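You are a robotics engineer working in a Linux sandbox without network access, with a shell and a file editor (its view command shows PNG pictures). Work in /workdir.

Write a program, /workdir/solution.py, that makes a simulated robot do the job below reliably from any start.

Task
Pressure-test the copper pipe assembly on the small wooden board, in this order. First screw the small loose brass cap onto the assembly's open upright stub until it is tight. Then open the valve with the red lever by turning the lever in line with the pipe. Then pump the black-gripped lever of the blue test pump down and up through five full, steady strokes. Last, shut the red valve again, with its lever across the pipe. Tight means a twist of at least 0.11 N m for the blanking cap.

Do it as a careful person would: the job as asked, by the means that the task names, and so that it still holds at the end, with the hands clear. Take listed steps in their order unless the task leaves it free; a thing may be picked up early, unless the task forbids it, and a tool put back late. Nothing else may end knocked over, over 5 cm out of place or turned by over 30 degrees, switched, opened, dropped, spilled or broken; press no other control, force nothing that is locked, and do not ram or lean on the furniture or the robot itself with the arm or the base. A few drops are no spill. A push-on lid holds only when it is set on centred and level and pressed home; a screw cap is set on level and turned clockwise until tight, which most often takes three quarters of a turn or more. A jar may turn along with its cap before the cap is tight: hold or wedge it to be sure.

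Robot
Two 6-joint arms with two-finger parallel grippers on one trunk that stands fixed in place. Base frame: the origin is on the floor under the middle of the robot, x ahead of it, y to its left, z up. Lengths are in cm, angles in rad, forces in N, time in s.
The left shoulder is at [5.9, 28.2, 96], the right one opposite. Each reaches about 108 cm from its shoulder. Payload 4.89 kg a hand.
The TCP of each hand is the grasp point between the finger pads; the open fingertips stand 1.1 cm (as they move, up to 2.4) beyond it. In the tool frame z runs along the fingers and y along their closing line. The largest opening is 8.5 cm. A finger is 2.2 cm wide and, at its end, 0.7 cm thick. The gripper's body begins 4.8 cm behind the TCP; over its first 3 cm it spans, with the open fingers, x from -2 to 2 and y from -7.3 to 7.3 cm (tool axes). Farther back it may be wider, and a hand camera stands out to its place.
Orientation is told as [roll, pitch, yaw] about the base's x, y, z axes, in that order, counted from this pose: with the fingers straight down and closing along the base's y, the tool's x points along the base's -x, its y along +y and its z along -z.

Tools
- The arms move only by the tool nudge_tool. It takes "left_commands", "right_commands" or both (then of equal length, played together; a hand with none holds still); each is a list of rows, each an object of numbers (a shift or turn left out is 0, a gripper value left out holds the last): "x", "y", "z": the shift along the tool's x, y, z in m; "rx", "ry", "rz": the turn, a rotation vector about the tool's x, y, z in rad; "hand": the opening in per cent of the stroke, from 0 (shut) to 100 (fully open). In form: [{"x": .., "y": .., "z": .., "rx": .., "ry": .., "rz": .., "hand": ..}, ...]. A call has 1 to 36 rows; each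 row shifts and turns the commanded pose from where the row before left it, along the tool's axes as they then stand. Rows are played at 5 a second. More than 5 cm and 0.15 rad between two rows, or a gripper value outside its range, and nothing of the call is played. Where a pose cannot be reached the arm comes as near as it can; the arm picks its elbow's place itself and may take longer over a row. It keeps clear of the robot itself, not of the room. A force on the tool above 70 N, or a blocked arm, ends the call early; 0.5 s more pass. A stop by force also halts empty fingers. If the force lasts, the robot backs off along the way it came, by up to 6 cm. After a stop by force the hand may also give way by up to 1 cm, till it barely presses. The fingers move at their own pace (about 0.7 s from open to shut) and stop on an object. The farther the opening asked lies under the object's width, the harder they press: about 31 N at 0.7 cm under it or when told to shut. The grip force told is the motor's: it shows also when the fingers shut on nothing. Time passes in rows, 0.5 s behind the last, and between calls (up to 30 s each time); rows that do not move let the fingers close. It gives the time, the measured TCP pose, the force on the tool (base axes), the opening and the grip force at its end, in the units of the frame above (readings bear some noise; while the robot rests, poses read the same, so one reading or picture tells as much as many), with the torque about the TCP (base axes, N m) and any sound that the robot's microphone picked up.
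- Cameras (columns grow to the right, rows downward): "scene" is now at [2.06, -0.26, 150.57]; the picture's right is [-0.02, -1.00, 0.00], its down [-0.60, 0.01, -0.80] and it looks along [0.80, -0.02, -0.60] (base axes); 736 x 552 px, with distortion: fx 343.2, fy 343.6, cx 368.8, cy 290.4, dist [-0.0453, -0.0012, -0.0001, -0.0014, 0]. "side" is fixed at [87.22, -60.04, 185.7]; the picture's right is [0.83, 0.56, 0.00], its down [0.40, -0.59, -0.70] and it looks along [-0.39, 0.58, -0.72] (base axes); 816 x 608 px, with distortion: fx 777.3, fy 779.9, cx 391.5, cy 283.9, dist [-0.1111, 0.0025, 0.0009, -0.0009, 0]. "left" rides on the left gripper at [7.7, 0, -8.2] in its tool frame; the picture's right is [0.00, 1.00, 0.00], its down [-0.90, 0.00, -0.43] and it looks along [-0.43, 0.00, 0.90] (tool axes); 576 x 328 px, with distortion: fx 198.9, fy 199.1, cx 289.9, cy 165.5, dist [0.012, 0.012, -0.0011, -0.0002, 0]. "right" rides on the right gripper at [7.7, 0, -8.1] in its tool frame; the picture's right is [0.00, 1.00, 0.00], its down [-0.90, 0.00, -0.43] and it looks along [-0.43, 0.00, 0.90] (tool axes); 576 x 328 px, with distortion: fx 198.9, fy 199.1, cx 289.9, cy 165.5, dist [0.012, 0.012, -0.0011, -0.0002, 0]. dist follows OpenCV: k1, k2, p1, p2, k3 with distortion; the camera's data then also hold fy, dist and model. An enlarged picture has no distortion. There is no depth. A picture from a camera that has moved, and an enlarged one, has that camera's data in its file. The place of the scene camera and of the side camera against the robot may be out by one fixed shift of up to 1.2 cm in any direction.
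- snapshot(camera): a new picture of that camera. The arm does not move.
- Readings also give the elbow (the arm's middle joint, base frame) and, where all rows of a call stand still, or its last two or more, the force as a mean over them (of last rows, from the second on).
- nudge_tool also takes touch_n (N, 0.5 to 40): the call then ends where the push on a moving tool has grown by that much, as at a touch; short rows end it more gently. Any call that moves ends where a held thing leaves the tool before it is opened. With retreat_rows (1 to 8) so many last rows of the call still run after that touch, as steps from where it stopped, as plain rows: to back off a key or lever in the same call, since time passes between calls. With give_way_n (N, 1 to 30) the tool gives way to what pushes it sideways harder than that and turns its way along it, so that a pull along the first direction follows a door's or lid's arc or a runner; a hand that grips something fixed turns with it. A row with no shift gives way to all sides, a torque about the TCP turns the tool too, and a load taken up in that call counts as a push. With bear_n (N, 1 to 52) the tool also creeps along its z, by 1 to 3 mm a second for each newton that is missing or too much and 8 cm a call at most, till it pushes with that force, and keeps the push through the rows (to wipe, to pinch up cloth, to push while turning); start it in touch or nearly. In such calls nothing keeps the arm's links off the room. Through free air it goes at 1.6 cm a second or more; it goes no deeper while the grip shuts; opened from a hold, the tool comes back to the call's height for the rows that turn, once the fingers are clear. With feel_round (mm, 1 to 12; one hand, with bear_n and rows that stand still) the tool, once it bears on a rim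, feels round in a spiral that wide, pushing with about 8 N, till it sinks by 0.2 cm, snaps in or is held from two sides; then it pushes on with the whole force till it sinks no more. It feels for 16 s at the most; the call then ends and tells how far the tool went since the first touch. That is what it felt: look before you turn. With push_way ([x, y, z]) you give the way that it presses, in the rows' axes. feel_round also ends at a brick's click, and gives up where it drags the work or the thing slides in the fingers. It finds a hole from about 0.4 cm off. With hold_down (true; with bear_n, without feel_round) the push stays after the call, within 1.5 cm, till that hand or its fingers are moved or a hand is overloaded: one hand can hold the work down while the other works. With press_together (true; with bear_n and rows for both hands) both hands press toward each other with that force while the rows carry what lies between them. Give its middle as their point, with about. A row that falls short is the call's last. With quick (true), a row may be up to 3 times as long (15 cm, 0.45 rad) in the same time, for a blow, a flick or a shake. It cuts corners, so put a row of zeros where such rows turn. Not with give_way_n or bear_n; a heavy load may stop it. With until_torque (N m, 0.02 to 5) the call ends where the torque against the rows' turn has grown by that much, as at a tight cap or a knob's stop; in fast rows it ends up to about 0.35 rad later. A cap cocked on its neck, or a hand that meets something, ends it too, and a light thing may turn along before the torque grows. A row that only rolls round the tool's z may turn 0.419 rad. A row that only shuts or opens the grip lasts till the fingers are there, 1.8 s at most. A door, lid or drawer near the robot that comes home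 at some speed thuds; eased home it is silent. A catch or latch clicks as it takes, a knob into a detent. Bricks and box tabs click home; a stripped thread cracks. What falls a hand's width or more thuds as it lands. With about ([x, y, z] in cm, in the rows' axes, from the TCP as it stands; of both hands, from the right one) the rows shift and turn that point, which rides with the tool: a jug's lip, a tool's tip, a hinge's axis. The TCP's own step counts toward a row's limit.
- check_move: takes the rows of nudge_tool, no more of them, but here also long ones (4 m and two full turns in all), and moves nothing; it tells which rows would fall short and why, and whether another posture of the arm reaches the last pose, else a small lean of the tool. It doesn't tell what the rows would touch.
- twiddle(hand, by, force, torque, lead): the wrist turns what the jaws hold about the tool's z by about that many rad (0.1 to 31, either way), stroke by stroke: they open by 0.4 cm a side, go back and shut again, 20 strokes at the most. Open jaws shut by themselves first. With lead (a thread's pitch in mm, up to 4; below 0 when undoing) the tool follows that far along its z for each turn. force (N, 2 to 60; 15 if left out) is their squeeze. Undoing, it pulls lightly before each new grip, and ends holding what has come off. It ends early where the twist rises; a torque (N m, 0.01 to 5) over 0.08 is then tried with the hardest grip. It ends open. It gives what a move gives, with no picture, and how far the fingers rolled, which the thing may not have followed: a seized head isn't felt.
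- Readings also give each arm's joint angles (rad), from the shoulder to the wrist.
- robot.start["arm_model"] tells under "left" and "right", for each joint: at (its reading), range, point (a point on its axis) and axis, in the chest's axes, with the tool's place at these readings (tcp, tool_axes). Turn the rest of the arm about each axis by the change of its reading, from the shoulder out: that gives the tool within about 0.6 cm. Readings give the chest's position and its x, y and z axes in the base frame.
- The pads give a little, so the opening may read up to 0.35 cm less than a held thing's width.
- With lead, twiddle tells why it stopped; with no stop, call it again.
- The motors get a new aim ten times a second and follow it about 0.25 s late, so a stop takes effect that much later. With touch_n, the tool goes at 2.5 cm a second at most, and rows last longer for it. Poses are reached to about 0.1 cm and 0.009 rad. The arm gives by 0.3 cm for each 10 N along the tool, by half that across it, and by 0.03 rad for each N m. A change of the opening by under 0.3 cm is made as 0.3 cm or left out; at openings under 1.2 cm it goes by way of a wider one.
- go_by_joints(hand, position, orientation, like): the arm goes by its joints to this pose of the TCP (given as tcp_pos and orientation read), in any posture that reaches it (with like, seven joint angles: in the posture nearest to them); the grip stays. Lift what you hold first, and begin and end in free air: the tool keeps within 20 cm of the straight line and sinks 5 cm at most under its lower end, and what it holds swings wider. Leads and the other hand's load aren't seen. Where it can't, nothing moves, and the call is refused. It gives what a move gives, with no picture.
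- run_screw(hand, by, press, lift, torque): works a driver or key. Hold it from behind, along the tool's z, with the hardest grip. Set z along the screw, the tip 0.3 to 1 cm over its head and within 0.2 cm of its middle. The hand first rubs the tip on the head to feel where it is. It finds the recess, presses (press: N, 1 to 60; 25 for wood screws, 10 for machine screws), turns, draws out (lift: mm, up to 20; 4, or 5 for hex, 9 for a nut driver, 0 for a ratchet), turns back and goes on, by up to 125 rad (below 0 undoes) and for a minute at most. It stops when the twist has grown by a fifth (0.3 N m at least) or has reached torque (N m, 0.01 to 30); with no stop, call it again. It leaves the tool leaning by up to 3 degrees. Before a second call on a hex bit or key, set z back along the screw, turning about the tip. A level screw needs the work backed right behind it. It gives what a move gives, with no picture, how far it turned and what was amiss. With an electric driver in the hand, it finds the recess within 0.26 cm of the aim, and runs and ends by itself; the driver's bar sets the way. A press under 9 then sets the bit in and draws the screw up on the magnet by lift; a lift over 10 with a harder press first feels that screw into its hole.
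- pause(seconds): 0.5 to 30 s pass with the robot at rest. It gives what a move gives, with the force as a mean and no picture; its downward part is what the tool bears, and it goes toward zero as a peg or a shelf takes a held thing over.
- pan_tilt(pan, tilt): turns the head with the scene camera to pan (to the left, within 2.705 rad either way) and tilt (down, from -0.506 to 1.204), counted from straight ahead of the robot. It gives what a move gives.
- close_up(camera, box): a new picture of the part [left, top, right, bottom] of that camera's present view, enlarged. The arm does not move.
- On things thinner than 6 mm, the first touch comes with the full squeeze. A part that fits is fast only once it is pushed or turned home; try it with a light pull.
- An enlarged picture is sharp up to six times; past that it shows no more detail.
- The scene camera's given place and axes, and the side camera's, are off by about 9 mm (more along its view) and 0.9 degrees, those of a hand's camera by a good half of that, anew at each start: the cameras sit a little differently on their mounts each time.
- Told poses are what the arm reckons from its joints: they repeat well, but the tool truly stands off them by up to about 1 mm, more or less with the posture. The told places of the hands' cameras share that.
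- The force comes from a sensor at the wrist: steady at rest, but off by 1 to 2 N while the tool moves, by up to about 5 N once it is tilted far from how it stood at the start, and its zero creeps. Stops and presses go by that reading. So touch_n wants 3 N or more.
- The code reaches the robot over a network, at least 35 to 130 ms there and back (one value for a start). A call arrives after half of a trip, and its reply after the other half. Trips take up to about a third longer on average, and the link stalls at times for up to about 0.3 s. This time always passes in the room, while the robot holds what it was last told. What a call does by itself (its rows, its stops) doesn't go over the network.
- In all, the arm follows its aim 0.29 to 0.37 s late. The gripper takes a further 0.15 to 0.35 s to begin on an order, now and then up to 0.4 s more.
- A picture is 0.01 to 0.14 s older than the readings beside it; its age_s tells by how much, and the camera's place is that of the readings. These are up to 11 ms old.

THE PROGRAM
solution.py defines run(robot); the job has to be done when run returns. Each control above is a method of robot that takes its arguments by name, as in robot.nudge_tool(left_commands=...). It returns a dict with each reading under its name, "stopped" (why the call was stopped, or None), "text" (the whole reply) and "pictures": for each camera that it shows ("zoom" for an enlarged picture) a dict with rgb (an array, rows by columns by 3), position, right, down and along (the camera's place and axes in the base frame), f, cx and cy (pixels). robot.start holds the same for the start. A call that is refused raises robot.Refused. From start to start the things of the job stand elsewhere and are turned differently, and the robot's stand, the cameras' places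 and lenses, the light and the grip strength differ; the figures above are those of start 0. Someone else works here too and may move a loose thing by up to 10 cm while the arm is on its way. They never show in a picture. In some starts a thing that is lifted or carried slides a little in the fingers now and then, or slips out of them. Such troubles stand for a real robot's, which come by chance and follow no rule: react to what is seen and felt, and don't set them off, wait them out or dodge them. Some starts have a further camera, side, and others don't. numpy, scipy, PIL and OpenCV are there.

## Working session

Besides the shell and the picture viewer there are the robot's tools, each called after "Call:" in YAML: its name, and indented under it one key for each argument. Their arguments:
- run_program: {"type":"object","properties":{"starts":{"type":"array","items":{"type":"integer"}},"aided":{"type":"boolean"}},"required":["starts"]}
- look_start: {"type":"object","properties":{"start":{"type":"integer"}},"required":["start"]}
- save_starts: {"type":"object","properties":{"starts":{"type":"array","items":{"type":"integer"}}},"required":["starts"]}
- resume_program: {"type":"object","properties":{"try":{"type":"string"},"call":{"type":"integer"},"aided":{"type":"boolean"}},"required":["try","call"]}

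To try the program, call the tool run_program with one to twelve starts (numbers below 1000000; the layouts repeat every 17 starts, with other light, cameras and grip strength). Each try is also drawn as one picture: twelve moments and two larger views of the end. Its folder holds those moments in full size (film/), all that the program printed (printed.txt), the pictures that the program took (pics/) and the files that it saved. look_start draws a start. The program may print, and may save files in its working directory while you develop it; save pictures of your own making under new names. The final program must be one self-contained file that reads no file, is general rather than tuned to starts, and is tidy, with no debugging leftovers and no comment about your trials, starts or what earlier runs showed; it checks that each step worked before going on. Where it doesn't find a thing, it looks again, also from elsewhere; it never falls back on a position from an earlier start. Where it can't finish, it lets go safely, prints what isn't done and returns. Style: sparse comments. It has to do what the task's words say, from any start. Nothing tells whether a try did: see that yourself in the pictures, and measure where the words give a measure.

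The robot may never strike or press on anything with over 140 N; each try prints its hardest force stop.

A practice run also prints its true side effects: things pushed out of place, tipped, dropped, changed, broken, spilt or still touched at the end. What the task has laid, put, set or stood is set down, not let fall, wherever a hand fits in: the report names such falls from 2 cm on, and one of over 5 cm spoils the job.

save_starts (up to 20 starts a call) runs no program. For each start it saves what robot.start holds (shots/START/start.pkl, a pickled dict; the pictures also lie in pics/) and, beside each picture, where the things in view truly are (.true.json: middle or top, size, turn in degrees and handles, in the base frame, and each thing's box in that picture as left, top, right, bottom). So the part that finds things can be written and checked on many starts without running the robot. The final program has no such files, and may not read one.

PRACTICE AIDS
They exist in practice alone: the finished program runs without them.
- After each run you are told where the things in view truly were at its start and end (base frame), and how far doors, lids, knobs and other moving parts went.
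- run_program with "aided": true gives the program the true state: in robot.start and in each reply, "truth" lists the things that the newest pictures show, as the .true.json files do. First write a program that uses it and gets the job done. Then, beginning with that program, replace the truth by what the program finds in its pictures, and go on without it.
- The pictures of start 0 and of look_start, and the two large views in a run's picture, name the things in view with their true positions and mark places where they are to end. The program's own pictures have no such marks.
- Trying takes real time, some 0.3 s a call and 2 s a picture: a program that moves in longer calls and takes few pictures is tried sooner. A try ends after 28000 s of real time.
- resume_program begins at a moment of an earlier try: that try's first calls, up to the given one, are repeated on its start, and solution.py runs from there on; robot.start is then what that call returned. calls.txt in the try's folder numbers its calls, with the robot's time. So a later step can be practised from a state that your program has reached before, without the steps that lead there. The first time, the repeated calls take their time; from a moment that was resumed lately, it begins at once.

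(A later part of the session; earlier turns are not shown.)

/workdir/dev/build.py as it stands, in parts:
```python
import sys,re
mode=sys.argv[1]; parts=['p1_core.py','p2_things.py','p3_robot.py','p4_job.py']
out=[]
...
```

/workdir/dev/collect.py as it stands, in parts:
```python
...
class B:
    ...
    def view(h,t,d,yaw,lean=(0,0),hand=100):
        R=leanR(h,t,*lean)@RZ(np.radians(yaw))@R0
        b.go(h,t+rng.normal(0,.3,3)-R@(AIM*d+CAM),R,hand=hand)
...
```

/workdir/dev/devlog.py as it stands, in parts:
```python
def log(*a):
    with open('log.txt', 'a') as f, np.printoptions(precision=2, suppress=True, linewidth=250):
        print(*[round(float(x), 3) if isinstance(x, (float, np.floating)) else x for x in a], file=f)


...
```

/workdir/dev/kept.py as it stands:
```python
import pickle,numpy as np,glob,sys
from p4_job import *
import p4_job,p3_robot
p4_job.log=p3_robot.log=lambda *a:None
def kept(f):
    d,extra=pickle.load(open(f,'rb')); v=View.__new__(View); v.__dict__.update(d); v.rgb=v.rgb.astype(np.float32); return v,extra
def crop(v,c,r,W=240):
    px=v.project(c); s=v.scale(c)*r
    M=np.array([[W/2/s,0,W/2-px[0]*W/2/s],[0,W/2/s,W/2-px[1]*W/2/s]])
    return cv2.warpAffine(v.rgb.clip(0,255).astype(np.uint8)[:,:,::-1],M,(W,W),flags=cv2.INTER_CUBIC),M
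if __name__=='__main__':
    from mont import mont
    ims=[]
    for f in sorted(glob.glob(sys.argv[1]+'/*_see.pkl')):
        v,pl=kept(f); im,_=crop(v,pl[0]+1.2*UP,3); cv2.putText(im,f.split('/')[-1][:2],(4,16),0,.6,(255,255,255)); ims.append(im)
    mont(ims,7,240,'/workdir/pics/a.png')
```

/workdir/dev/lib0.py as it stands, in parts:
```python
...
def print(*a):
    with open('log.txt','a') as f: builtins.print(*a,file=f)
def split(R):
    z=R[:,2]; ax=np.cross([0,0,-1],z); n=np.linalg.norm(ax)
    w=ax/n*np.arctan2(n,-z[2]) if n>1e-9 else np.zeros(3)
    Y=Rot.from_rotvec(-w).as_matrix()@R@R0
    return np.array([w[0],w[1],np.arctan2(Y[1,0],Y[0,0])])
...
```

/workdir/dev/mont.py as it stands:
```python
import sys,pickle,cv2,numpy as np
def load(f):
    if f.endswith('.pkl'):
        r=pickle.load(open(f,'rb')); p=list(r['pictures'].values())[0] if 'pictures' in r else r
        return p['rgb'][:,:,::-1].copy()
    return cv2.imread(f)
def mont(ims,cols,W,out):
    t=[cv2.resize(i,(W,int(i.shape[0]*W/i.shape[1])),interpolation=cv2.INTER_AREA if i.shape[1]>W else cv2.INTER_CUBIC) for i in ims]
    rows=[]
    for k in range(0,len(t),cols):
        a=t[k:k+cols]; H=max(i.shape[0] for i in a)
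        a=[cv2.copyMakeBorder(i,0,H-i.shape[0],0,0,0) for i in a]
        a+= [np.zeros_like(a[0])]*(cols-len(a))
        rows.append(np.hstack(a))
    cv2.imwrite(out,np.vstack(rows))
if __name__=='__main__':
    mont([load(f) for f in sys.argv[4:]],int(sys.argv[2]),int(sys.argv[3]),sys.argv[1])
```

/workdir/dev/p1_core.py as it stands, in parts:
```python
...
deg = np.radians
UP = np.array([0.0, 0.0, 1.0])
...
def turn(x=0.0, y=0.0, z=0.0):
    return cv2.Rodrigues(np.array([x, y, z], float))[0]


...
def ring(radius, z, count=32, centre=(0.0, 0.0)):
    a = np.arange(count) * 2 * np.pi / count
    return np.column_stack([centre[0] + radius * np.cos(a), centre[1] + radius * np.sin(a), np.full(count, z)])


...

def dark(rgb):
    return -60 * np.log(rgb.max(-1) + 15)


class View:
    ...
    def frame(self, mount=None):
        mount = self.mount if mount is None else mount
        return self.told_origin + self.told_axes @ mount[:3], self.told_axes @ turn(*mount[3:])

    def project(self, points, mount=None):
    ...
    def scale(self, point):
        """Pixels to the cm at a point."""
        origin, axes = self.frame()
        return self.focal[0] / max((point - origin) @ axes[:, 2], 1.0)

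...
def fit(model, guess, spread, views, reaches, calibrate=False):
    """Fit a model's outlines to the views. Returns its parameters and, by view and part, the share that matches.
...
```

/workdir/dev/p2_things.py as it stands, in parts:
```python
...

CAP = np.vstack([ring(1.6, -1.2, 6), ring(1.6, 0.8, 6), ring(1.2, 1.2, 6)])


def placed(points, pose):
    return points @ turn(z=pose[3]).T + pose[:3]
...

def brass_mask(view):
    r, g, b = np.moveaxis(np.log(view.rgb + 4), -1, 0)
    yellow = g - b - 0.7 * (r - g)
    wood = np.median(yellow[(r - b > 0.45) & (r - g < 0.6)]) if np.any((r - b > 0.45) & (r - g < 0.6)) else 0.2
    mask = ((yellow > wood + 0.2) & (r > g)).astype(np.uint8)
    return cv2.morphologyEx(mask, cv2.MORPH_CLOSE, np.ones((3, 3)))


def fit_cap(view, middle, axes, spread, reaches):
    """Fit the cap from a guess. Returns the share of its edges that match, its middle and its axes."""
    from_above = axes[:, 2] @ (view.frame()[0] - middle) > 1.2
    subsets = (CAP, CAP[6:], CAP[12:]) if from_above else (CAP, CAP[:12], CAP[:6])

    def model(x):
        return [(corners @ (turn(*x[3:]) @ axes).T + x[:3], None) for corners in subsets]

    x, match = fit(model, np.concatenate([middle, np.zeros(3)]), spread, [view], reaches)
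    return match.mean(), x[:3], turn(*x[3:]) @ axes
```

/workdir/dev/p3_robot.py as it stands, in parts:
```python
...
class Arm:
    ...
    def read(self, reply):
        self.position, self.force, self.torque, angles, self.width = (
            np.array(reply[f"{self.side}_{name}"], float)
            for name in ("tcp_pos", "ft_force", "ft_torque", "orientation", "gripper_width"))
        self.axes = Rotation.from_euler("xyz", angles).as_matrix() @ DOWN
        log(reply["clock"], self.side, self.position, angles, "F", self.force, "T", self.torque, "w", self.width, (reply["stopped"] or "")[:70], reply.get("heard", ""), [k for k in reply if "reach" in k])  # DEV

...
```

View /workdir/pics/a.png

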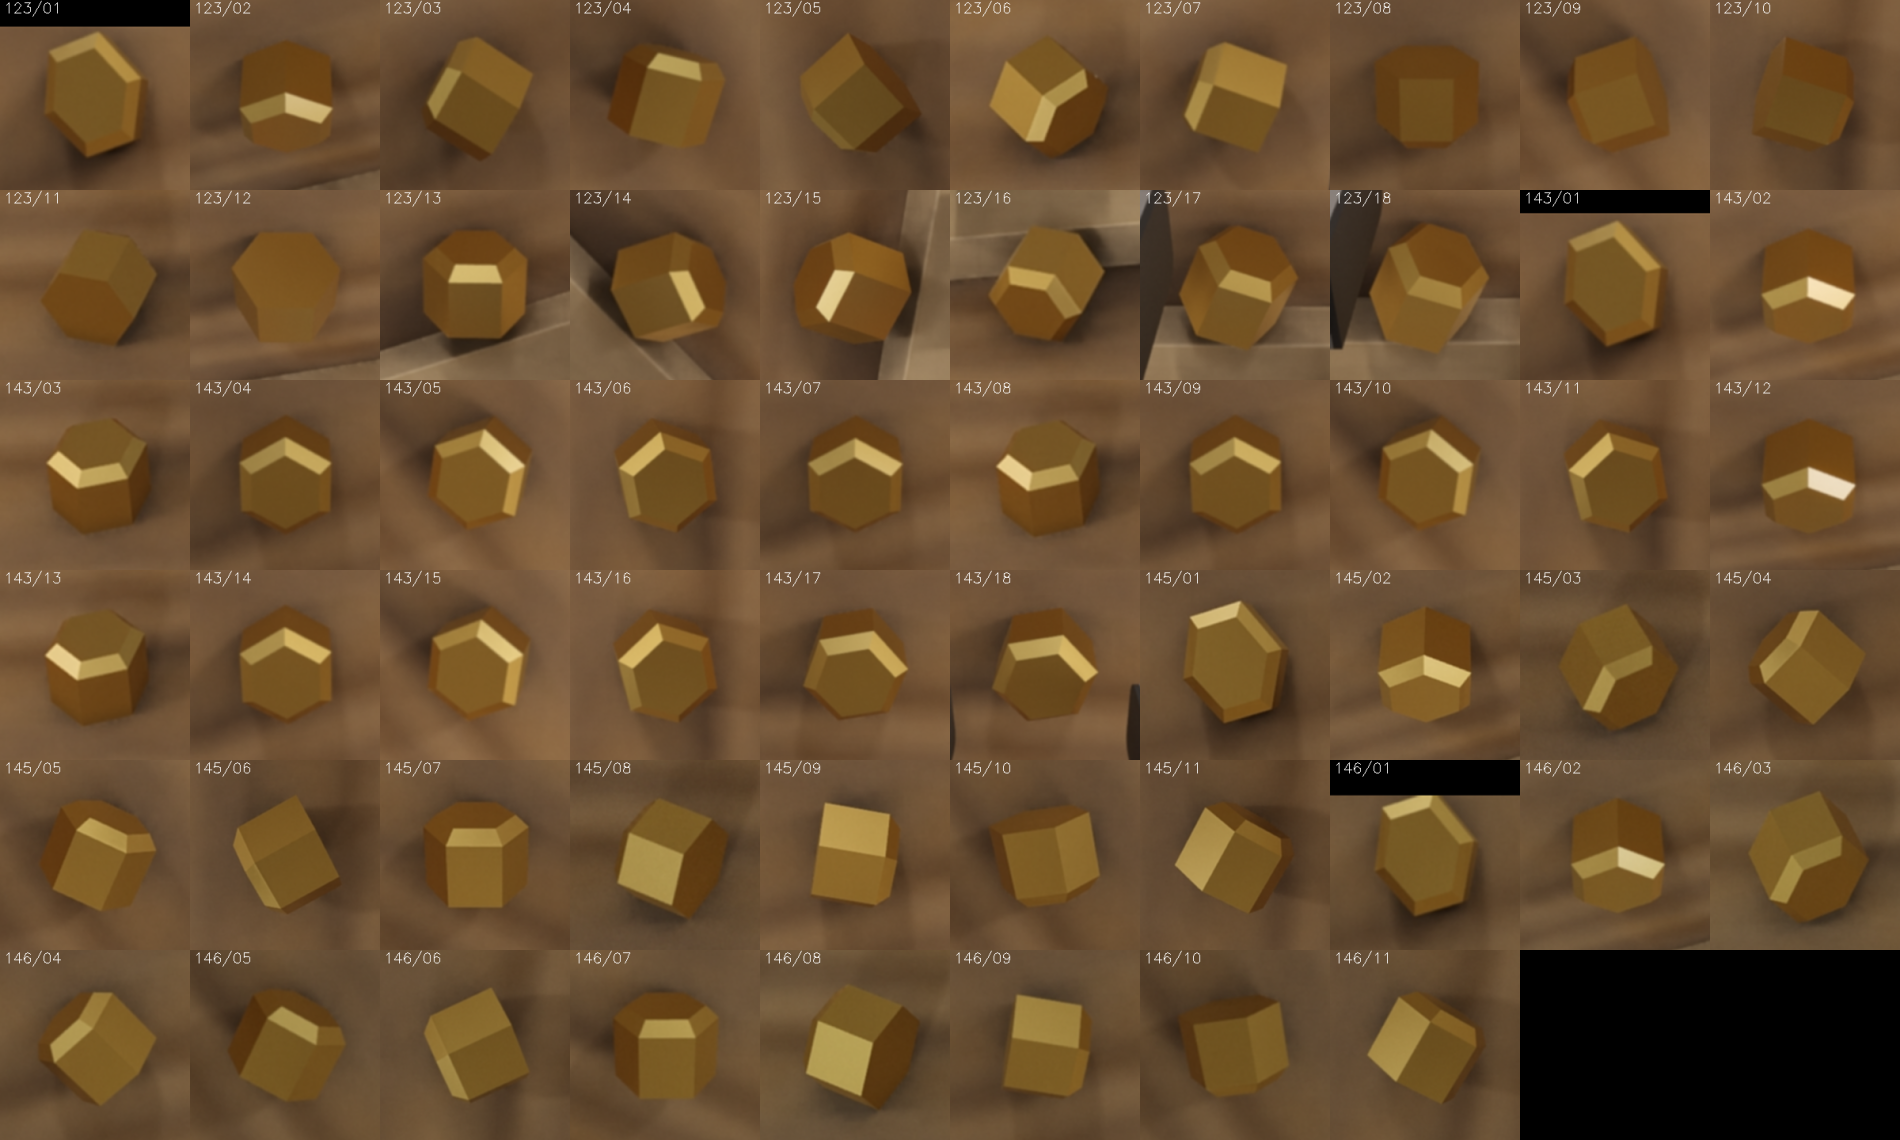

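```bash
cd /workdir/dev; cat > t8.py <<'E'
from kept import *
from mont import mont
import time
FACES=[np.arange(6)[::-1],np.arange(12,18)]+[k+np.array([i,(i+1)%6,(i+1)%6+6,i+6]) for k in (0,6) for i in range(6)]
def patchy(view,corners):
    pixels=view.project(corners); bright=view.rgb.sum(-1)
    inset=np.ones((2*int(0.07*view.scale(corners[0]))+3,)*2,np.uint8)
    odd=[]
    for face in FACES:
        if cv2.contourArea(pixels[face].astype(np.float32),True)<0:
            m=cv2.fillConvexPoly(np.zeros(bright.shape,np.uint8),np.round(pixels[face]).astype(np.int32),1)
            v=bright[cv2.erode(m,inset)>0]
            if len(v): odd.append(np.minimum(np.abs(np.log(v/np.median(v))),0.3))
    return np.concatenate(odd).mean()
def draw(v,middle,axes,c):
    im,M=crop(v,c,3)
    px=v.project(CAP@axes.T+middle)
    for face in FACES:
        if cv2.contourArea(px[face].astype(np.float32),True)<0:
            q=px[face]@M[:,:2].T+M[:,2]
            cv2.polylines(im,[np.round(q*16).astype(np.int32)],True,(0,255,0),1,cv2.LINE_AA,4)
    return im
if __name__=='__main__':
  ims=[]
  lies = [(1.2, turn(z=deg(yaw)) @ turn(x=roll)) for yaw in (0, 20, 40) for roll in (0, np.pi)]
  lies += [(1.4, turn(z=deg(yaw)) @ turn(x=np.pi / 2)) for yaw in range(0, 360, 30)]
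  for run in ['012_start3','014_start3','014_start5','014_start6']:
    for f in sorted(glob.glob(f'../runs/{run}/*_see.pkl')):
        v,pl=kept(f); t=time.time()
        fits=[fit_cap(v, place + height * UP, axes, [1, 1, 0.1, 1e-3, 1e-3, 0.3],[0.8, 0.6, 0.4, 0.3, 0.2, 0.15, 0.1]) for place in pl for height,axes in lies]
        fits=[(m-5*(p:=patchy(v,CAP@a.T+c)),m,p,c,a) for m,c,a in fits]
        fits.sort(key=lambda x:-x[0]); b=fits[0]
        o=[x for x in fits if x[4][:,2]@b[4][:,2]<.9][0]
        tag=run[1:3]+run[-1]+'/'+f.split('/')[-1][:2]
        print(tag,'%.2f m%.2f p%.3f'%b[:3],b[3].round(1),b[4][:,2].round(2),'| %.2f m%.2f p%.3f'%o[:3],o[4][:,2].round(1),'%.1fs'%(time.time()-t))
        im=draw(v,b[3],b[4],pl[0]+1.2*UP); cv2.putText(im,tag,(4,16),0,.6,(255,255,255)); ims.append(im)
  mont(ims,10,190,'/workdir/pics/a.png')
E
python t8.py
```

```text
123/01 0.85 m0.89 p0.007 [66.   4.9 91.3] [ 0. -0.  1.] | 0.48 m0.85 p0.074 [-0. -0. -1.] 0.4s
123/02 0.89 m0.93 p0.009 [66.   4.9 91.3] [-0.  0.  1.] | 0.46 m0.77 p0.061 [ 0. -0. -1.] 0.5s
123/03 0.65 m0.69 p0.007 [60.8  5.7 91.5] [-0.8 -0.6 -0. ] | 0.45 m0.59 p0.028 [0.8 0.6 0. ] 0.4s
123/04 0.88 m0.96 p0.017 [60.7  5.7 91.5] [-0.8 -0.6 -0. ] | 0.37 m0.50 p0.026 [ 0.8  0.6 -0. ] 0.4s
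123/05 0.89 m0.97 p0.015 [60.7  5.6 91.5] [-0.8 -0.6  0. ] | 0.36 m0.53 p0.034 [ 0.8  0.6 -0. ] 0.5s
123/06 0.85 m0.89 p0.009 [57.9  4.9 91.4] [-0.8  -0.61  0.  ] | 0.49 m0.78 p0.057 [ 0.8  0.6 -0. ] 0.5s
123/07 0.72 m0.79 p0.015 [60.8  5.6 91.5] [-0.79 -0.62 -0.  ] | 0.47 m0.63 p0.032 [0.8 0.6 0. ] 0.4s
123/08 0.87 m0.91 p0.008 [65.9  4.6 91.5] [ 0.93 -0.36  0.  ] | 0.44 m0.57 p0.027 [ 0.4  0.9 -0. ] 0.4s
123/09 0.90 m0.93 p0.006 [65.8  4.6 91.5] [ 0.93 -0.36  0.  ] | 0.42 m0.52 p0.021 [-0.9  0.4 -0. ] 0.4s
123/10 0.79 m0.85 p0.014 [65.9  4.5 91.5] [ 0.93 -0.37 -0.  ] | 0.42 m0.51 p0.017 [-0.9  0.4 -0. ] 0.5s
123/11 0.80 m0.85 p0.011 [62.9  3.8 91.4] [ 0.93 -0.38 -0.  ] | 0.60 m0.66 p0.011 [-0.9  0.4 -0. ] 0.5s
123/12 0.74 m0.85 p0.022 [65.8  4.6 91.5] [ 0.93 -0.37  0.  ] | 0.54 m0.61 p0.014 [-0.9  0.4 -0. ] 0.4s
123/13 0.90 m0.97 p0.014 [71.8  3.1 91.5] [-0.93  0.38 -0.  ] | 0.42 m0.78 p0.072 [ 0.9 -0.4 -0. ] 0.4s
123/14 0.89 m0.98 p0.018 [71.7  3.1 91.5] [-0.93  0.38 -0.  ] | 0.34 m0.70 p0.072 [ 0.9 -0.4 -0. ] 0.4s
123/15 0.30 m0.46 p0.034 [72.1  2.9 91.3] [0. 0. 1.] | 0.25 m0.65 p0.080 [ 0.9 -0.4 -0. ] 0.4s
123/16 0.86 m0.90 p0.008 [68.5  2.3 91.4] [-0.92  0.39 -0.  ] | 0.59 m0.95 p0.071 [ 0.9 -0.4 -0. ] 0.5s
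123/17 0.88 m0.98 p0.021 [71.7  3.1 91.5] [-0.93  0.38 -0.  ] | 0.46 m0.85 p0.079 [ 0.9 -0.4 -0. ] 0.4s
123/18 0.91 m0.99 p0.016 [71.7  3.1 91.5] [-0.93  0.38 -0.  ] | 0.56 m0.98 p0.085 [ 0.9 -0.4 -0. ] 0.4s
143/01 0.85 m0.89 p0.007 [66.   4.9 91.3] [ 0. -0.  1.] | 0.48 m0.85 p0.075 [-0. -0. -1.] 0.4s
143/02 0.87 m0.94 p0.013 [66.   4.9 91.3] [-0.  0.  1.] | 0.59 m0.92 p0.066 [ 0. -0. -1.] 0.4s
143/03 0.80 m0.89 p0.018 [62.8  3.9 91.2] [0. 0. 1.] | 0.51 m0.87 p0.072 [-0.  0. -1.] 0.5s
143/04 0.90 m0.94 p0.009 [65.8  4.7 91.3] [-0. -0.  1.] | 0.63 m0.98 p0.069 [ 0. -0. -1.] 0.4s
143/05 0.91 m0.95 p0.008 [65.7  4.7 91.3] [-0. -0.  1.] | 0.44 m0.89 p0.090 [ 0.  0. -1.] 0.4s
143/06 0.86 m0.92 p0.012 [65.8  4.7 91.3] [-0. -0.  1.] | 0.54 m0.95 p0.082 [ 0. -0. -1.] 0.4s
143/07 0.87 m0.92 p0.009 [65.7  4.7 91.3] [-0. -0.  1.] | 0.57 m0.93 p0.072 [ 0. -0. -1.] 0.4s
143/08 0.81 m0.89 p0.016 [63.   4.  91.2] [0. 0. 1.] | 0.50 m0.86 p0.071 [-0. -0. -1.] 0.4s
143/09 0.90 m0.93 p0.007 [66.   4.8 91.3] [-0. -0.  1.] | 0.66 m1.00 p0.068 [ 0. -0. -1.] 0.4s
143/10 0.92 m0.96 p0.008 [65.9  4.8 91.3] [-0. -0.  1.] | 0.46 m0.90 p0.088 [ 0.  0. -1.] 0.4s
143/11 0.85 m0.92 p0.012 [66.   4.8 91.3] [-0. -0.  1.] | 0.54 m0.95 p0.082 [ 0. -0. -1.] 0.4s
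143/12 0.88 m0.95 p0.014 [65.9  4.8 91.3] [-0. -0.  1.] | 0.52 m0.89 p0.073 [ 0. -0. -1.] 0.4s
143/13 0.81 m0.90 p0.017 [62.9  4.  91.2] [0. 0. 1.] | 0.49 m0.85 p0.071 [-0.  0. -1.] 0.5s
143/14 0.89 m0.92 p0.007 [65.9  4.7 91.3] [-0. -0.  1.] | 0.65 m0.98 p0.066 [ 0. -0. -1.] 0.4s
143/15 0.93 m0.96 p0.007 [65.8  4.7 91.3] [-0. -0.  1.] | 0.46 m0.90 p0.087 [ 0.  0. -1.] 0.4s
143/16 0.86 m0.93 p0.013 [65.9  4.7 91.3] [-0. -0.  1.] | 0.54 m0.96 p0.083 [ 0. -0. -1.] 0.4s
143/17 0.92 m0.97 p0.010 [65.9  4.7 91.3] [-0. -0.  1.] | 0.59 m0.96 p0.074 [ 0.  0. -1.] 0.4s
143/18 0.88 m0.96 p0.016 [65.8  4.7 91.3] [-0. -0.  1.] | 0.55 m0.97 p0.084 [ 0.  0. -1.] 0.4s
145/01 0.93 m0.99 p0.012 [61.  10.1 91.3] [-0.  0.  1.] | 0.55 m0.97 p0.084 [ 0. -0. -1.] 0.4s
145/02 0.94 m0.99 p0.010 [60.9 10.1 91.3] [-0.  0.  1.] | 0.64 m0.96 p0.063 [ 0. -0. -1.] 0.4s
145/03 0.86 m0.91 p0.011 [60.1 10.8 91.5] [-0.87 -0.49 -0.  ] | 0.52 m0.84 p0.064 [ 0.9  0.5 -0. ] 0.5s
145/04 0.59 m0.67 p0.017 [60.7 11.  91.5] [0.87 0.49 0.  ] | 0.18 m0.29 p0.021 [-0.8 -0.6 -0. ] 0.4s
145/05 0.90 m0.96 p0.011 [60.3 10.8 91.5] [-0.87 -0.49 -0.  ] | 0.25 m0.59 p0.067 [ 0.9  0.5 -0. ] 0.4s
145/06 0.81 m0.90 p0.017 [60.3 10.8 91.5] [-0.87 -0.49 -0.  ] | 0.50 m0.75 p0.050 [0.9 0.5 0. ] 0.4s
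145/07 0.91 m0.96 p0.011 [60.3 10.8 91.5] [-0.87 -0.48 -0.  ] | 0.33 m0.65 p0.065 [ 0.9  0.5 -0. ] 0.5s
145/08 0.92 m0.98 p0.012 [60.6 10.3 91.5] [0.47 0.88 0.  ] | 0.48 m0.56 p0.015 [-0.4 -0.9 -0. ] 0.5s
145/09 0.81 m0.86 p0.010 [60.9 10.3 91.4] [0.47 0.88 0.  ] | 0.54 m0.72 p0.035 [-0.5 -0.9 -0. ] 0.5s
145/10 0.93 m0.99 p0.011 [60.8 10.3 91.5] [0.47 0.88 0.  ] | 0.31 m0.50 p0.039 [-0.5 -0.9 -0. ] 0.5s
145/11 0.82 m0.94 p0.024 [60.8 10.3 91.5] [ 0.47  0.88 -0.  ] | 0.54 m0.71 p0.033 [-0.5 -0.9 -0. ] 0.6s
146/01 0.81 m0.86 p0.011 [61.1  9.9 91.2] [-0.  0.  1.] | 0.36 m0.77 p0.081 [ 0. -0. -1.] 0.6s
146/02 0.91 m0.96 p0.011 [61.1  9.9 91.2] [-0.  0.  1.] | 0.57 m0.89 p0.064 [ 0. -0. -1.] 0.4s
146/03 0.89 m0.93 p0.007 [60.9  9.4 91.5] [-0.91 -0.42  0.  ] | 0.54 m0.82 p0.058 [ 0.9  0.4 -0. ] 0.4s
146/04 0.45 m0.63 p0.036 [61.7  9.2 91.4] [0.91 0.42 0.  ] | 0.18 m0.37 p0.036 [0. 0. 1.] 0.4s
146/05 0.91 m0.97 p0.011 [61.2  9.  91.4] [-0.91 -0.42 -0.  ] | 0.27 m0.61 p0.067 [ 0.9  0.4 -0. ] 0.4s
146/06 0.88 m0.94 p0.013 [61.3  9.  91.4] [-0.91 -0.42  0.  ] | 0.37 m0.60 p0.045 [ 0.9  0.4 -0. ] 0.4s
146/07 0.91 m0.97 p0.010 [61.3  9.  91.4] [-0.91 -0.42 -0.  ] | 0.34 m0.65 p0.063 [ 0.9  0.4 -0. ] 0.4s
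146/08 0.85 m0.90 p0.010 [61.  10.3 91.5] [ 0.48  0.88 -0.  ] | 0.54 m0.60 p0.011 [-0.4 -0.9 -0. ] 0.5s
146/09 0.62 m0.67 p0.010 [61.3 10.  91.3] [0.44 0.9  0.  ] | 0.43 m0.61 p0.035 [-0.4 -0.9 -0. ] 0.4s
146/10 0.85 m0.91 p0.011 [61.2  9.9 91.4] [0.47 0.88 0.  ] | 0.31 m0.46 p0.031 [-0.5 -0.9 -0. ] 0.4s
146/11 0.58 m0.69 p0.023 [61.2  9.9 91.4] [ 0.48  0.88 -0.  ] | 0.47 m0.63 p0.031 [-0.4 -0.9 -0. ] 0.4s
```

View /workdir/pics/a.png

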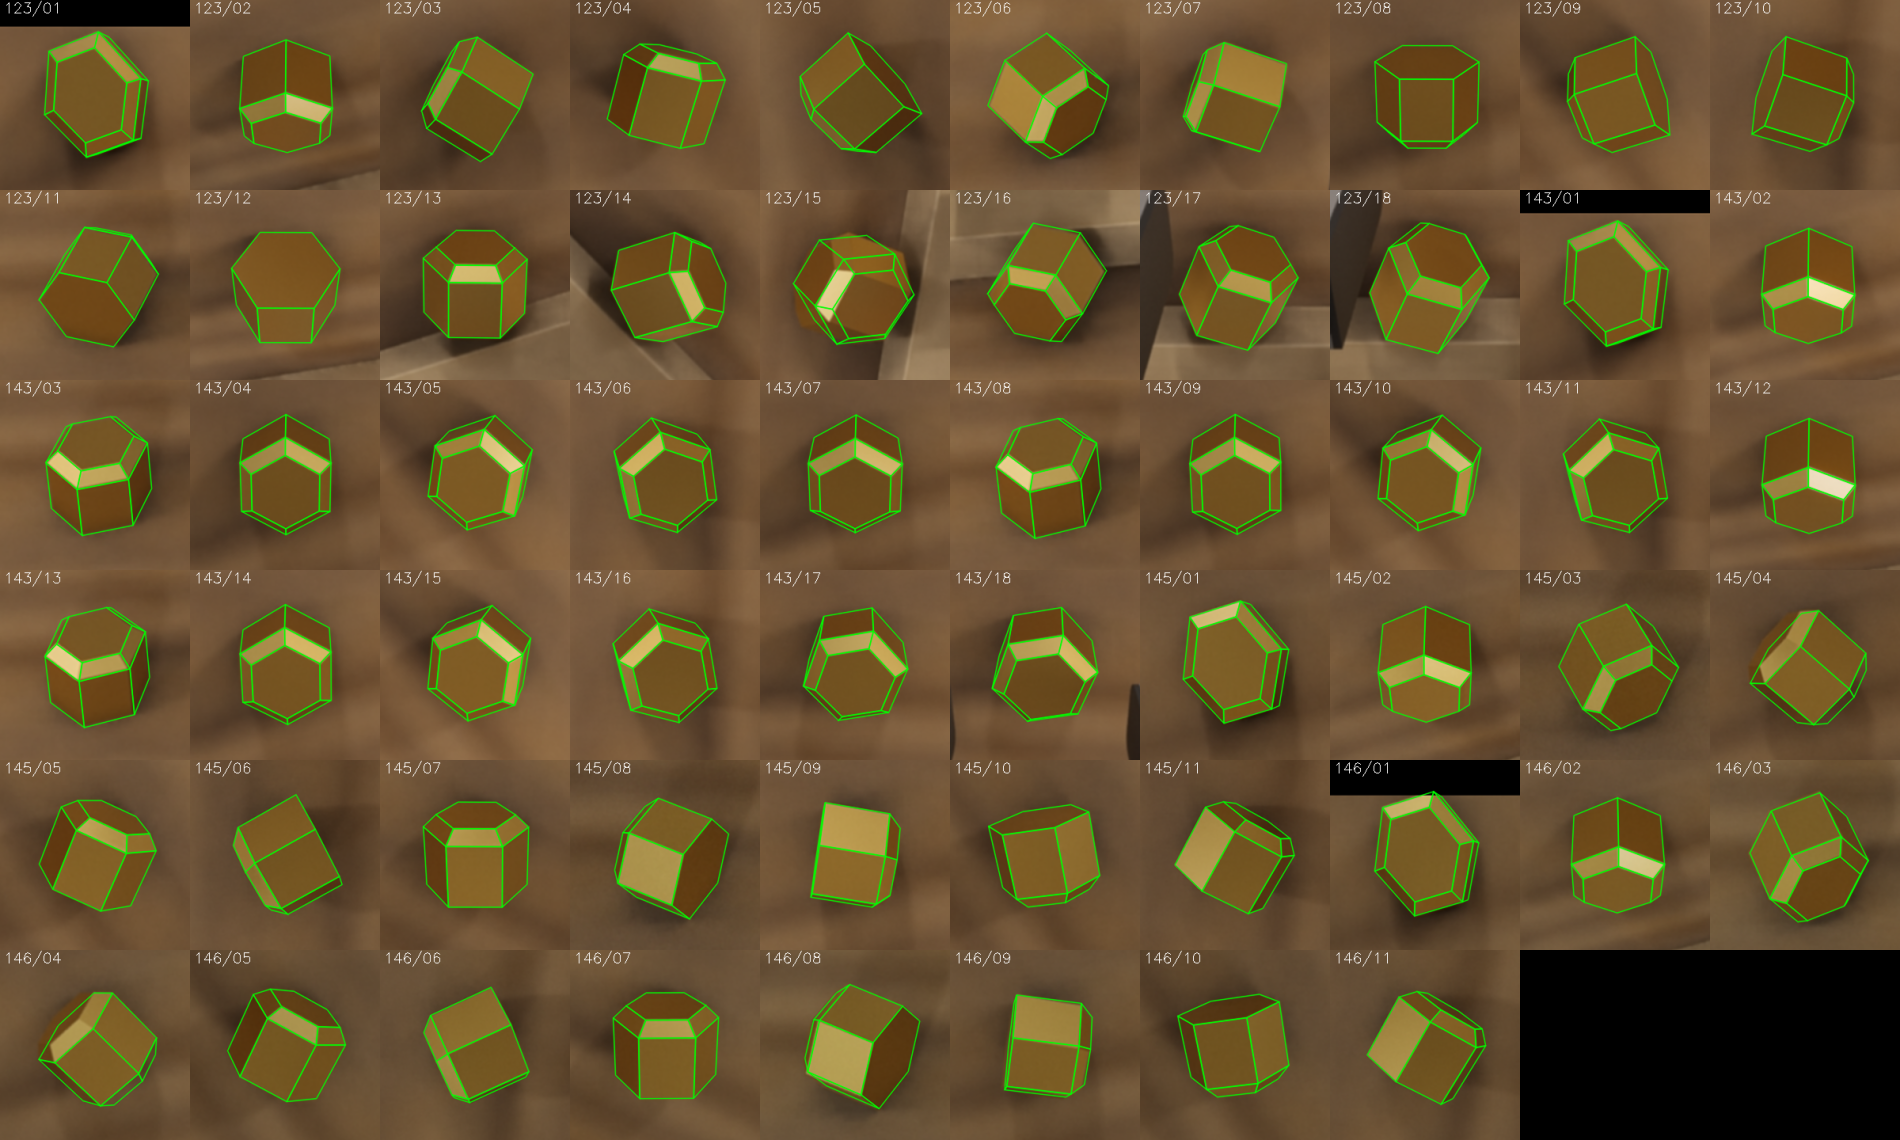

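```bash
cd /workdir/dev; python - <<'E'
s=open('p1_core.py').read()
s=s.replace('''def dark(rgb):''','''def brass(rgb):
    r, g, b = np.moveaxis(np.log(rgb + 4), -1, 0)
    return 100 * (g - b - 0.7 * (r - g))


def dark(rgb):''')
open('p1_core.py','w').write(s)
s=open('p2_things.py').read()
i=s.index('def brass_mask')
s=s[:i]+'''def brass_mask(view):
    """What is clearly yellower than the wood round it."""
    r, g, b = np.moveaxis(view.rgb, -1, 0)
    yellow, warm = brass(view.rgb), (r > 1.6 * b + 2) & (r < 1.8 * g + 3)
    mask = (yellow > (np.median(yellow[warm]) if warm.any() else 20) + 20) & (r > g)
    return cv2.morphologyEx(mask.astype(np.uint8), cv2.MORPH_CLOSE, np.ones((3, 3)))


def patchiness(view, corners):
    """How uneven the brightness is within the cap's faces. This tells its chamfered end from its open one."""
    pixels, brightness = view.project(corners).astype(np.float32), np.log(view.rgb.sum(-1) + 10)
    inset = np.ones((2 * int(0.07 * view.scale(corners[0])) + 3,) * 2)
    deviations = [[0.3]]
    for face in CAP_FACES:
        if cv2.contourArea(pixels[face], oriented=True) < 0:
            mask = cv2.fillConvexPoly(np.zeros(brightness.shape, np.uint8), pixels[face].round().astype(np.int32), 1)
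            values = brightness[cv2.erode(mask, inset) > 0]
            deviations.append(np.abs(values - np.median(values)) if len(values) else [])
    return np.minimum(np.concatenate(deviations), 0.3).mean()


def fit_cap(view, middle, axes, spread):
    """Fit the cap from a guess. Returns a score of at most 1, its middle and its axes."""
    from_above = axes[:, 2] @ (view.frame()[0] - middle) > 1.2
    subsets = (CAP, CAP[6:], CAP[12:]) if from_above else (CAP, CAP[:12], CAP[:6])

    def posed(corners, x):
        return corners @ (turn(*x[3:]) @ axes).T + x[:3]

    x = np.concatenate([middle, np.zeros(3)])
    x, _ = fit(lambda p: [(posed(CAP, p), brass)], x, spread, [view], [0.8, 0.6, 0.4, 0.3])
    x, match = fit(lambda p: [(posed(part, p), None) for part in subsets], x, spread, [view], [0.3, 0.2, 0.15, 0.1])
    return match.mean() - 5 * patchiness(view, posed(CAP, x)), x[:3], turn(*x[3:]) @ axes
'''
s=s.replace('''ring(1.2, 1.2, 6)])
''','''ring(1.2, 1.2, 6)])
CAP_FACES = [[5, 4, 3, 2, 1, 0], [12, 13, 14, 15, 16, 17]] + [
    [k + i, k + (i + 1) % 6, k + (i + 1) % 6 + 6, k + i + 6] for k in (0, 6) for i in range(6)]
''')
open('p2_things.py','w').write(s)
s=open('t8.py').read()
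s=s.replace(",[0.8, 0.6, 0.4, 0.3, 0.2, 0.15, 0.1])",")").replace("(m-5*(p:=patchy(v,CAP@a.T+c)),m,p,c,a)","(m,m+5*(p:=patchy(v,CAP@a.T+c)),p,c,a)")
open('t8.py','w').write(s)
E
python t8.py
```

```text
123/01 0.85 m0.89 p0.007 [66.   4.9 91.3] [0. 0. 1.] | 0.49 m0.86 p0.074 [-0. -0. -1.] 0.4s
123/02 0.89 m0.93 p0.009 [66.   4.9 91.3] [-0.  0.  1.] | 0.47 m0.78 p0.061 [ 0. -0. -1.] 0.4s
123/03 0.66 m0.69 p0.007 [60.8  5.7 91.5] [-0.8 -0.6 -0. ] | 0.45 m0.59 p0.028 [0.8 0.6 0. ] 0.5s
123/04 0.88 m0.96 p0.017 [60.7  5.7 91.5] [-0.8 -0.6 -0. ] | 0.36 m0.49 p0.027 [0.8 0.6 0. ] 0.4s
123/05 0.90 m0.97 p0.015 [60.7  5.6 91.5] [-0.8 -0.6  0. ] | 0.36 m0.53 p0.034 [ 0.8  0.6 -0. ] 0.4s
123/06 0.85 m0.89 p0.009 [57.9  4.9 91.4] [-0.8 -0.6  0. ] | 0.52 m0.81 p0.057 [ 0.8  0.6 -0. ] 0.5s
123/07 0.72 m0.79 p0.015 [60.8  5.6 91.5] [-0.79 -0.62 -0.  ] | 0.47 m0.63 p0.032 [0.8 0.6 0. ] 0.4s
123/08 0.87 m0.91 p0.008 [65.9  4.6 91.5] [ 0.93 -0.36  0.  ] | 0.46 m0.59 p0.026 [ 0.4  0.9 -0. ] 0.4s
123/09 0.90 m0.94 p0.006 [65.8  4.6 91.5] [ 0.93 -0.36  0.  ] | 0.41 m0.52 p0.021 [-0.9  0.4 -0. ] 0.4s
123/10 0.79 m0.86 p0.014 [65.9  4.5 91.5] [ 0.93 -0.37 -0.  ] | 0.42 m0.50 p0.017 [-0.9  0.4 -0. ] 0.4s
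123/11 0.80 m0.85 p0.011 [62.9  3.8 91.4] [ 0.93 -0.38 -0.  ] | 0.60 m0.66 p0.011 [-0.9  0.4 -0. ] 0.5s
123/12 0.75 m0.86 p0.022 [65.8  4.6 91.5] [ 0.93 -0.37  0.  ] | 0.54 m0.61 p0.014 [-0.9  0.4 -0. ] 0.4s
123/13 0.90 m0.97 p0.014 [71.8  3.1 91.5] [-0.93  0.38 -0.  ] | 0.43 m0.79 p0.072 [ 0.9 -0.4 -0. ] 0.4s
123/14 0.89 m0.98 p0.018 [71.7  3.1 91.5] [-0.93  0.38 -0.  ] | 0.34 m0.70 p0.072 [ 0.9 -0.4 -0. ] 0.4s
123/15 0.81 m0.92 p0.022 [71.7  3.1 91.5] [-0.93  0.38 -0.  ] | 0.30 m0.47 p0.035 [0. 0. 1.] 0.4s
123/16 0.86 m0.90 p0.008 [68.5  2.3 91.4] [-0.92  0.39 -0.  ] | 0.61 m0.96 p0.069 [ 0.9 -0.4 -0. ] 0.5s
123/17 0.88 m0.99 p0.021 [71.7  3.1 91.5] [-0.93  0.38 -0.  ] | 0.46 m0.86 p0.079 [ 0.9 -0.4 -0. ] 0.4s
123/18 0.91 m0.99 p0.016 [71.7  3.1 91.5] [-0.93  0.38 -0.  ] | 0.56 m0.99 p0.085 [ 0.9 -0.4 -0. ] 0.4s
143/01 0.85 m0.89 p0.007 [66.   4.9 91.3] [0. 0. 1.] | 0.48 m0.85 p0.075 [-0. -0. -1.] 0.4s
143/02 0.86 m0.92 p0.013 [66.   4.9 91.3] [-0.  0.  1.] | 0.61 m0.94 p0.066 [ 0. -0. -1.] 0.3s
143/03 0.83 m0.92 p0.018 [62.8  3.9 91.2] [0. 0. 1.] | 0.53 m0.88 p0.071 [-0. -0. -1.] 0.5s
143/04 0.90 m0.94 p0.009 [65.8  4.7 91.3] [-0. -0.  1.] | 0.63 m0.98 p0.069 [ 0. -0. -1.] 0.4s
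143/05 0.91 m0.95 p0.008 [65.7  4.7 91.3] [-0. -0.  1.] | 0.45 m0.90 p0.090 [ 0.  0. -1.] 0.4s
143/06 0.86 m0.92 p0.012 [65.8  4.7 91.3] [-0. -0.  1.] | 0.55 m0.96 p0.082 [ 0. -0. -1.] 0.4s
143/07 0.88 m0.93 p0.009 [65.7  4.7 91.3] [-0. -0.  1.] | 0.57 m0.93 p0.072 [ 0. -0. -1.] 0.4s
143/08 0.82 m0.90 p0.016 [63.   4.  91.2] [0. 0. 1.] | 0.52 m0.87 p0.071 [-0.  0. -1.] 0.5s
143/09 0.90 m0.93 p0.007 [66.   4.8 91.3] [-0.  0.  1.] | 0.65 m0.99 p0.068 [ 0. -0. -1.] 0.4s
143/10 0.93 m0.97 p0.008 [65.9  4.8 91.3] [-0. -0.  1.] | 0.46 m0.90 p0.088 [ 0.  0. -1.] 0.4s
143/11 0.86 m0.92 p0.012 [66.   4.8 91.3] [-0. -0.  1.] | 0.55 m0.96 p0.082 [ 0. -0. -1.] 0.4s
143/12 0.88 m0.95 p0.014 [65.9  4.8 91.3] [-0. -0.  1.] | 0.53 m0.90 p0.074 [ 0. -0. -1.] 0.4s
143/13 0.82 m0.90 p0.017 [62.9  4.  91.2] [0. 0. 1.] | 0.50 m0.85 p0.070 [-0.  0. -1.] 0.5s
143/14 0.89 m0.92 p0.007 [65.9  4.7 91.3] [-0. -0.  1.] | 0.65 m0.98 p0.066 [ 0. -0. -1.] 0.4s
143/15 0.93 m0.96 p0.007 [65.8  4.7 91.3] [-0. -0.  1.] | 0.47 m0.91 p0.087 [ 0.  0. -1.] 0.4s
143/16 0.87 m0.93 p0.013 [65.9  4.7 91.3] [-0.  0.  1.] | 0.55 m0.97 p0.083 [ 0. -0. -1.] 0.4s
143/17 0.92 m0.97 p0.010 [65.9  4.7 91.3] [-0. -0.  1.] | 0.59 m0.97 p0.074 [ 0.  0. -1.] 0.4s
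143/18 0.88 m0.96 p0.016 [65.8  4.7 91.3] [-0. -0.  1.] | 0.57 m0.99 p0.084 [ 0.  0. -1.] 0.4s
145/01 0.93 m0.99 p0.012 [61.  10.1 91.3] [-0.  0.  1.] | 0.56 m0.98 p0.084 [ 0. -0. -1.] 0.4s
145/02 0.94 m0.99 p0.010 [60.9 10.1 91.3] [-0.  0.  1.] | 0.65 m0.96 p0.063 [ 0. -0. -1.] 0.4s
145/03 0.86 m0.91 p0.011 [60.1 10.8 91.5] [-0.87 -0.49 -0.  ] | 0.53 m0.85 p0.064 [ 0.9  0.5 -0. ] 0.5s
145/04 0.92 m0.98 p0.011 [60.3 10.8 91.5] [-0.87 -0.49  0.  ] | 0.32 m0.57 p0.050 [ 0.9  0.5 -0. ] 0.4s
145/05 0.91 m0.96 p0.011 [60.3 10.8 91.5] [-0.87 -0.49 -0.  ] | 0.22 m0.47 p0.048 [ 0.9  0.5 -0. ] 0.4s
145/06 0.81 m0.90 p0.017 [60.3 10.8 91.5] [-0.87 -0.49 -0.  ] | 0.51 m0.76 p0.051 [0.9 0.5 0. ] 0.4s
145/07 0.91 m0.96 p0.011 [60.3 10.8 91.5] [-0.87 -0.49 -0.  ] | 0.33 m0.65 p0.065 [ 0.9  0.5 -0. ] 0.4s
145/08 0.92 m0.98 p0.012 [60.6 10.3 91.5] [0.47 0.88 0.  ] | 0.48 m0.55 p0.015 [-0.4 -0.9 -0. ] 0.5s
145/09 0.81 m0.86 p0.010 [60.9 10.3 91.5] [0.47 0.88 0.  ] | 0.55 m0.72 p0.035 [-0.5 -0.9 -0. ] 0.4s
145/10 0.94 m0.99 p0.011 [60.8 10.3 91.5] [0.47 0.88 0.  ] | 0.34 m0.53 p0.038 [-0.5 -0.9 -0. ] 0.4s
145/11 0.84 m0.96 p0.024 [60.8 10.3 91.5] [ 0.47  0.88 -0.  ] | 0.55 m0.71 p0.033 [-0.5 -0.9 -0. ] 0.4s
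146/01 0.81 m0.87 p0.011 [61.1  9.9 91.2] [-0.  0.  1.] | 0.37 m0.77 p0.081 [ 0. -0. -1.] 0.4s
146/02 0.90 m0.95 p0.011 [61.1  9.9 91.2] [-0.  0.  1.] | 0.58 m0.90 p0.063 [ 0. -0. -1.] 0.4s
146/03 0.89 m0.93 p0.007 [60.9  9.4 91.5] [-0.91 -0.42  0.  ] | 0.53 m0.82 p0.057 [ 0.9  0.4 -0. ] 0.5s
146/04 0.94 m0.98 p0.009 [61.3  9.  91.4] [-0.9  -0.43 -0.  ] | 0.36 m0.61 p0.051 [ 0.9  0.4 -0. ] 0.4s
146/05 0.92 m0.97 p0.011 [61.2  9.  91.4] [-0.91 -0.42 -0.  ] | 0.35 m0.59 p0.049 [ 0.9  0.4 -0. ] 0.4s
146/06 0.86 m0.93 p0.013 [61.3  9.  91.4] [-0.91 -0.42  0.  ] | 0.40 m0.62 p0.045 [ 0.9  0.4 -0. ] 0.4s
146/07 0.92 m0.97 p0.010 [61.3  9.  91.4] [-0.91 -0.42 -0.  ] | 0.36 m0.63 p0.056 [ 0.9  0.5 -0. ] 0.4s
146/08 0.85 m0.90 p0.010 [61.  10.3 91.5] [ 0.48  0.88 -0.  ] | 0.54 m0.60 p0.011 [-0.4 -0.9 -0. ] 0.5s
146/09 0.63 m0.68 p0.010 [61.3 10.  91.3] [0.44 0.9  0.  ] | 0.42 m0.60 p0.035 [-0.4 -0.9 -0. ] 0.4s
146/10 0.85 m0.90 p0.011 [61.2  9.9 91.4] [0.47 0.88 0.  ] | 0.34 m0.50 p0.032 [-0.5 -0.9 -0. ] 0.4s
146/11 0.80 m0.91 p0.023 [61.2  9.9 91.4] [ 0.48  0.88 -0.  ] | 0.45 m0.61 p0.031 [-0.4 -0.9 -0. ] 0.4s
```

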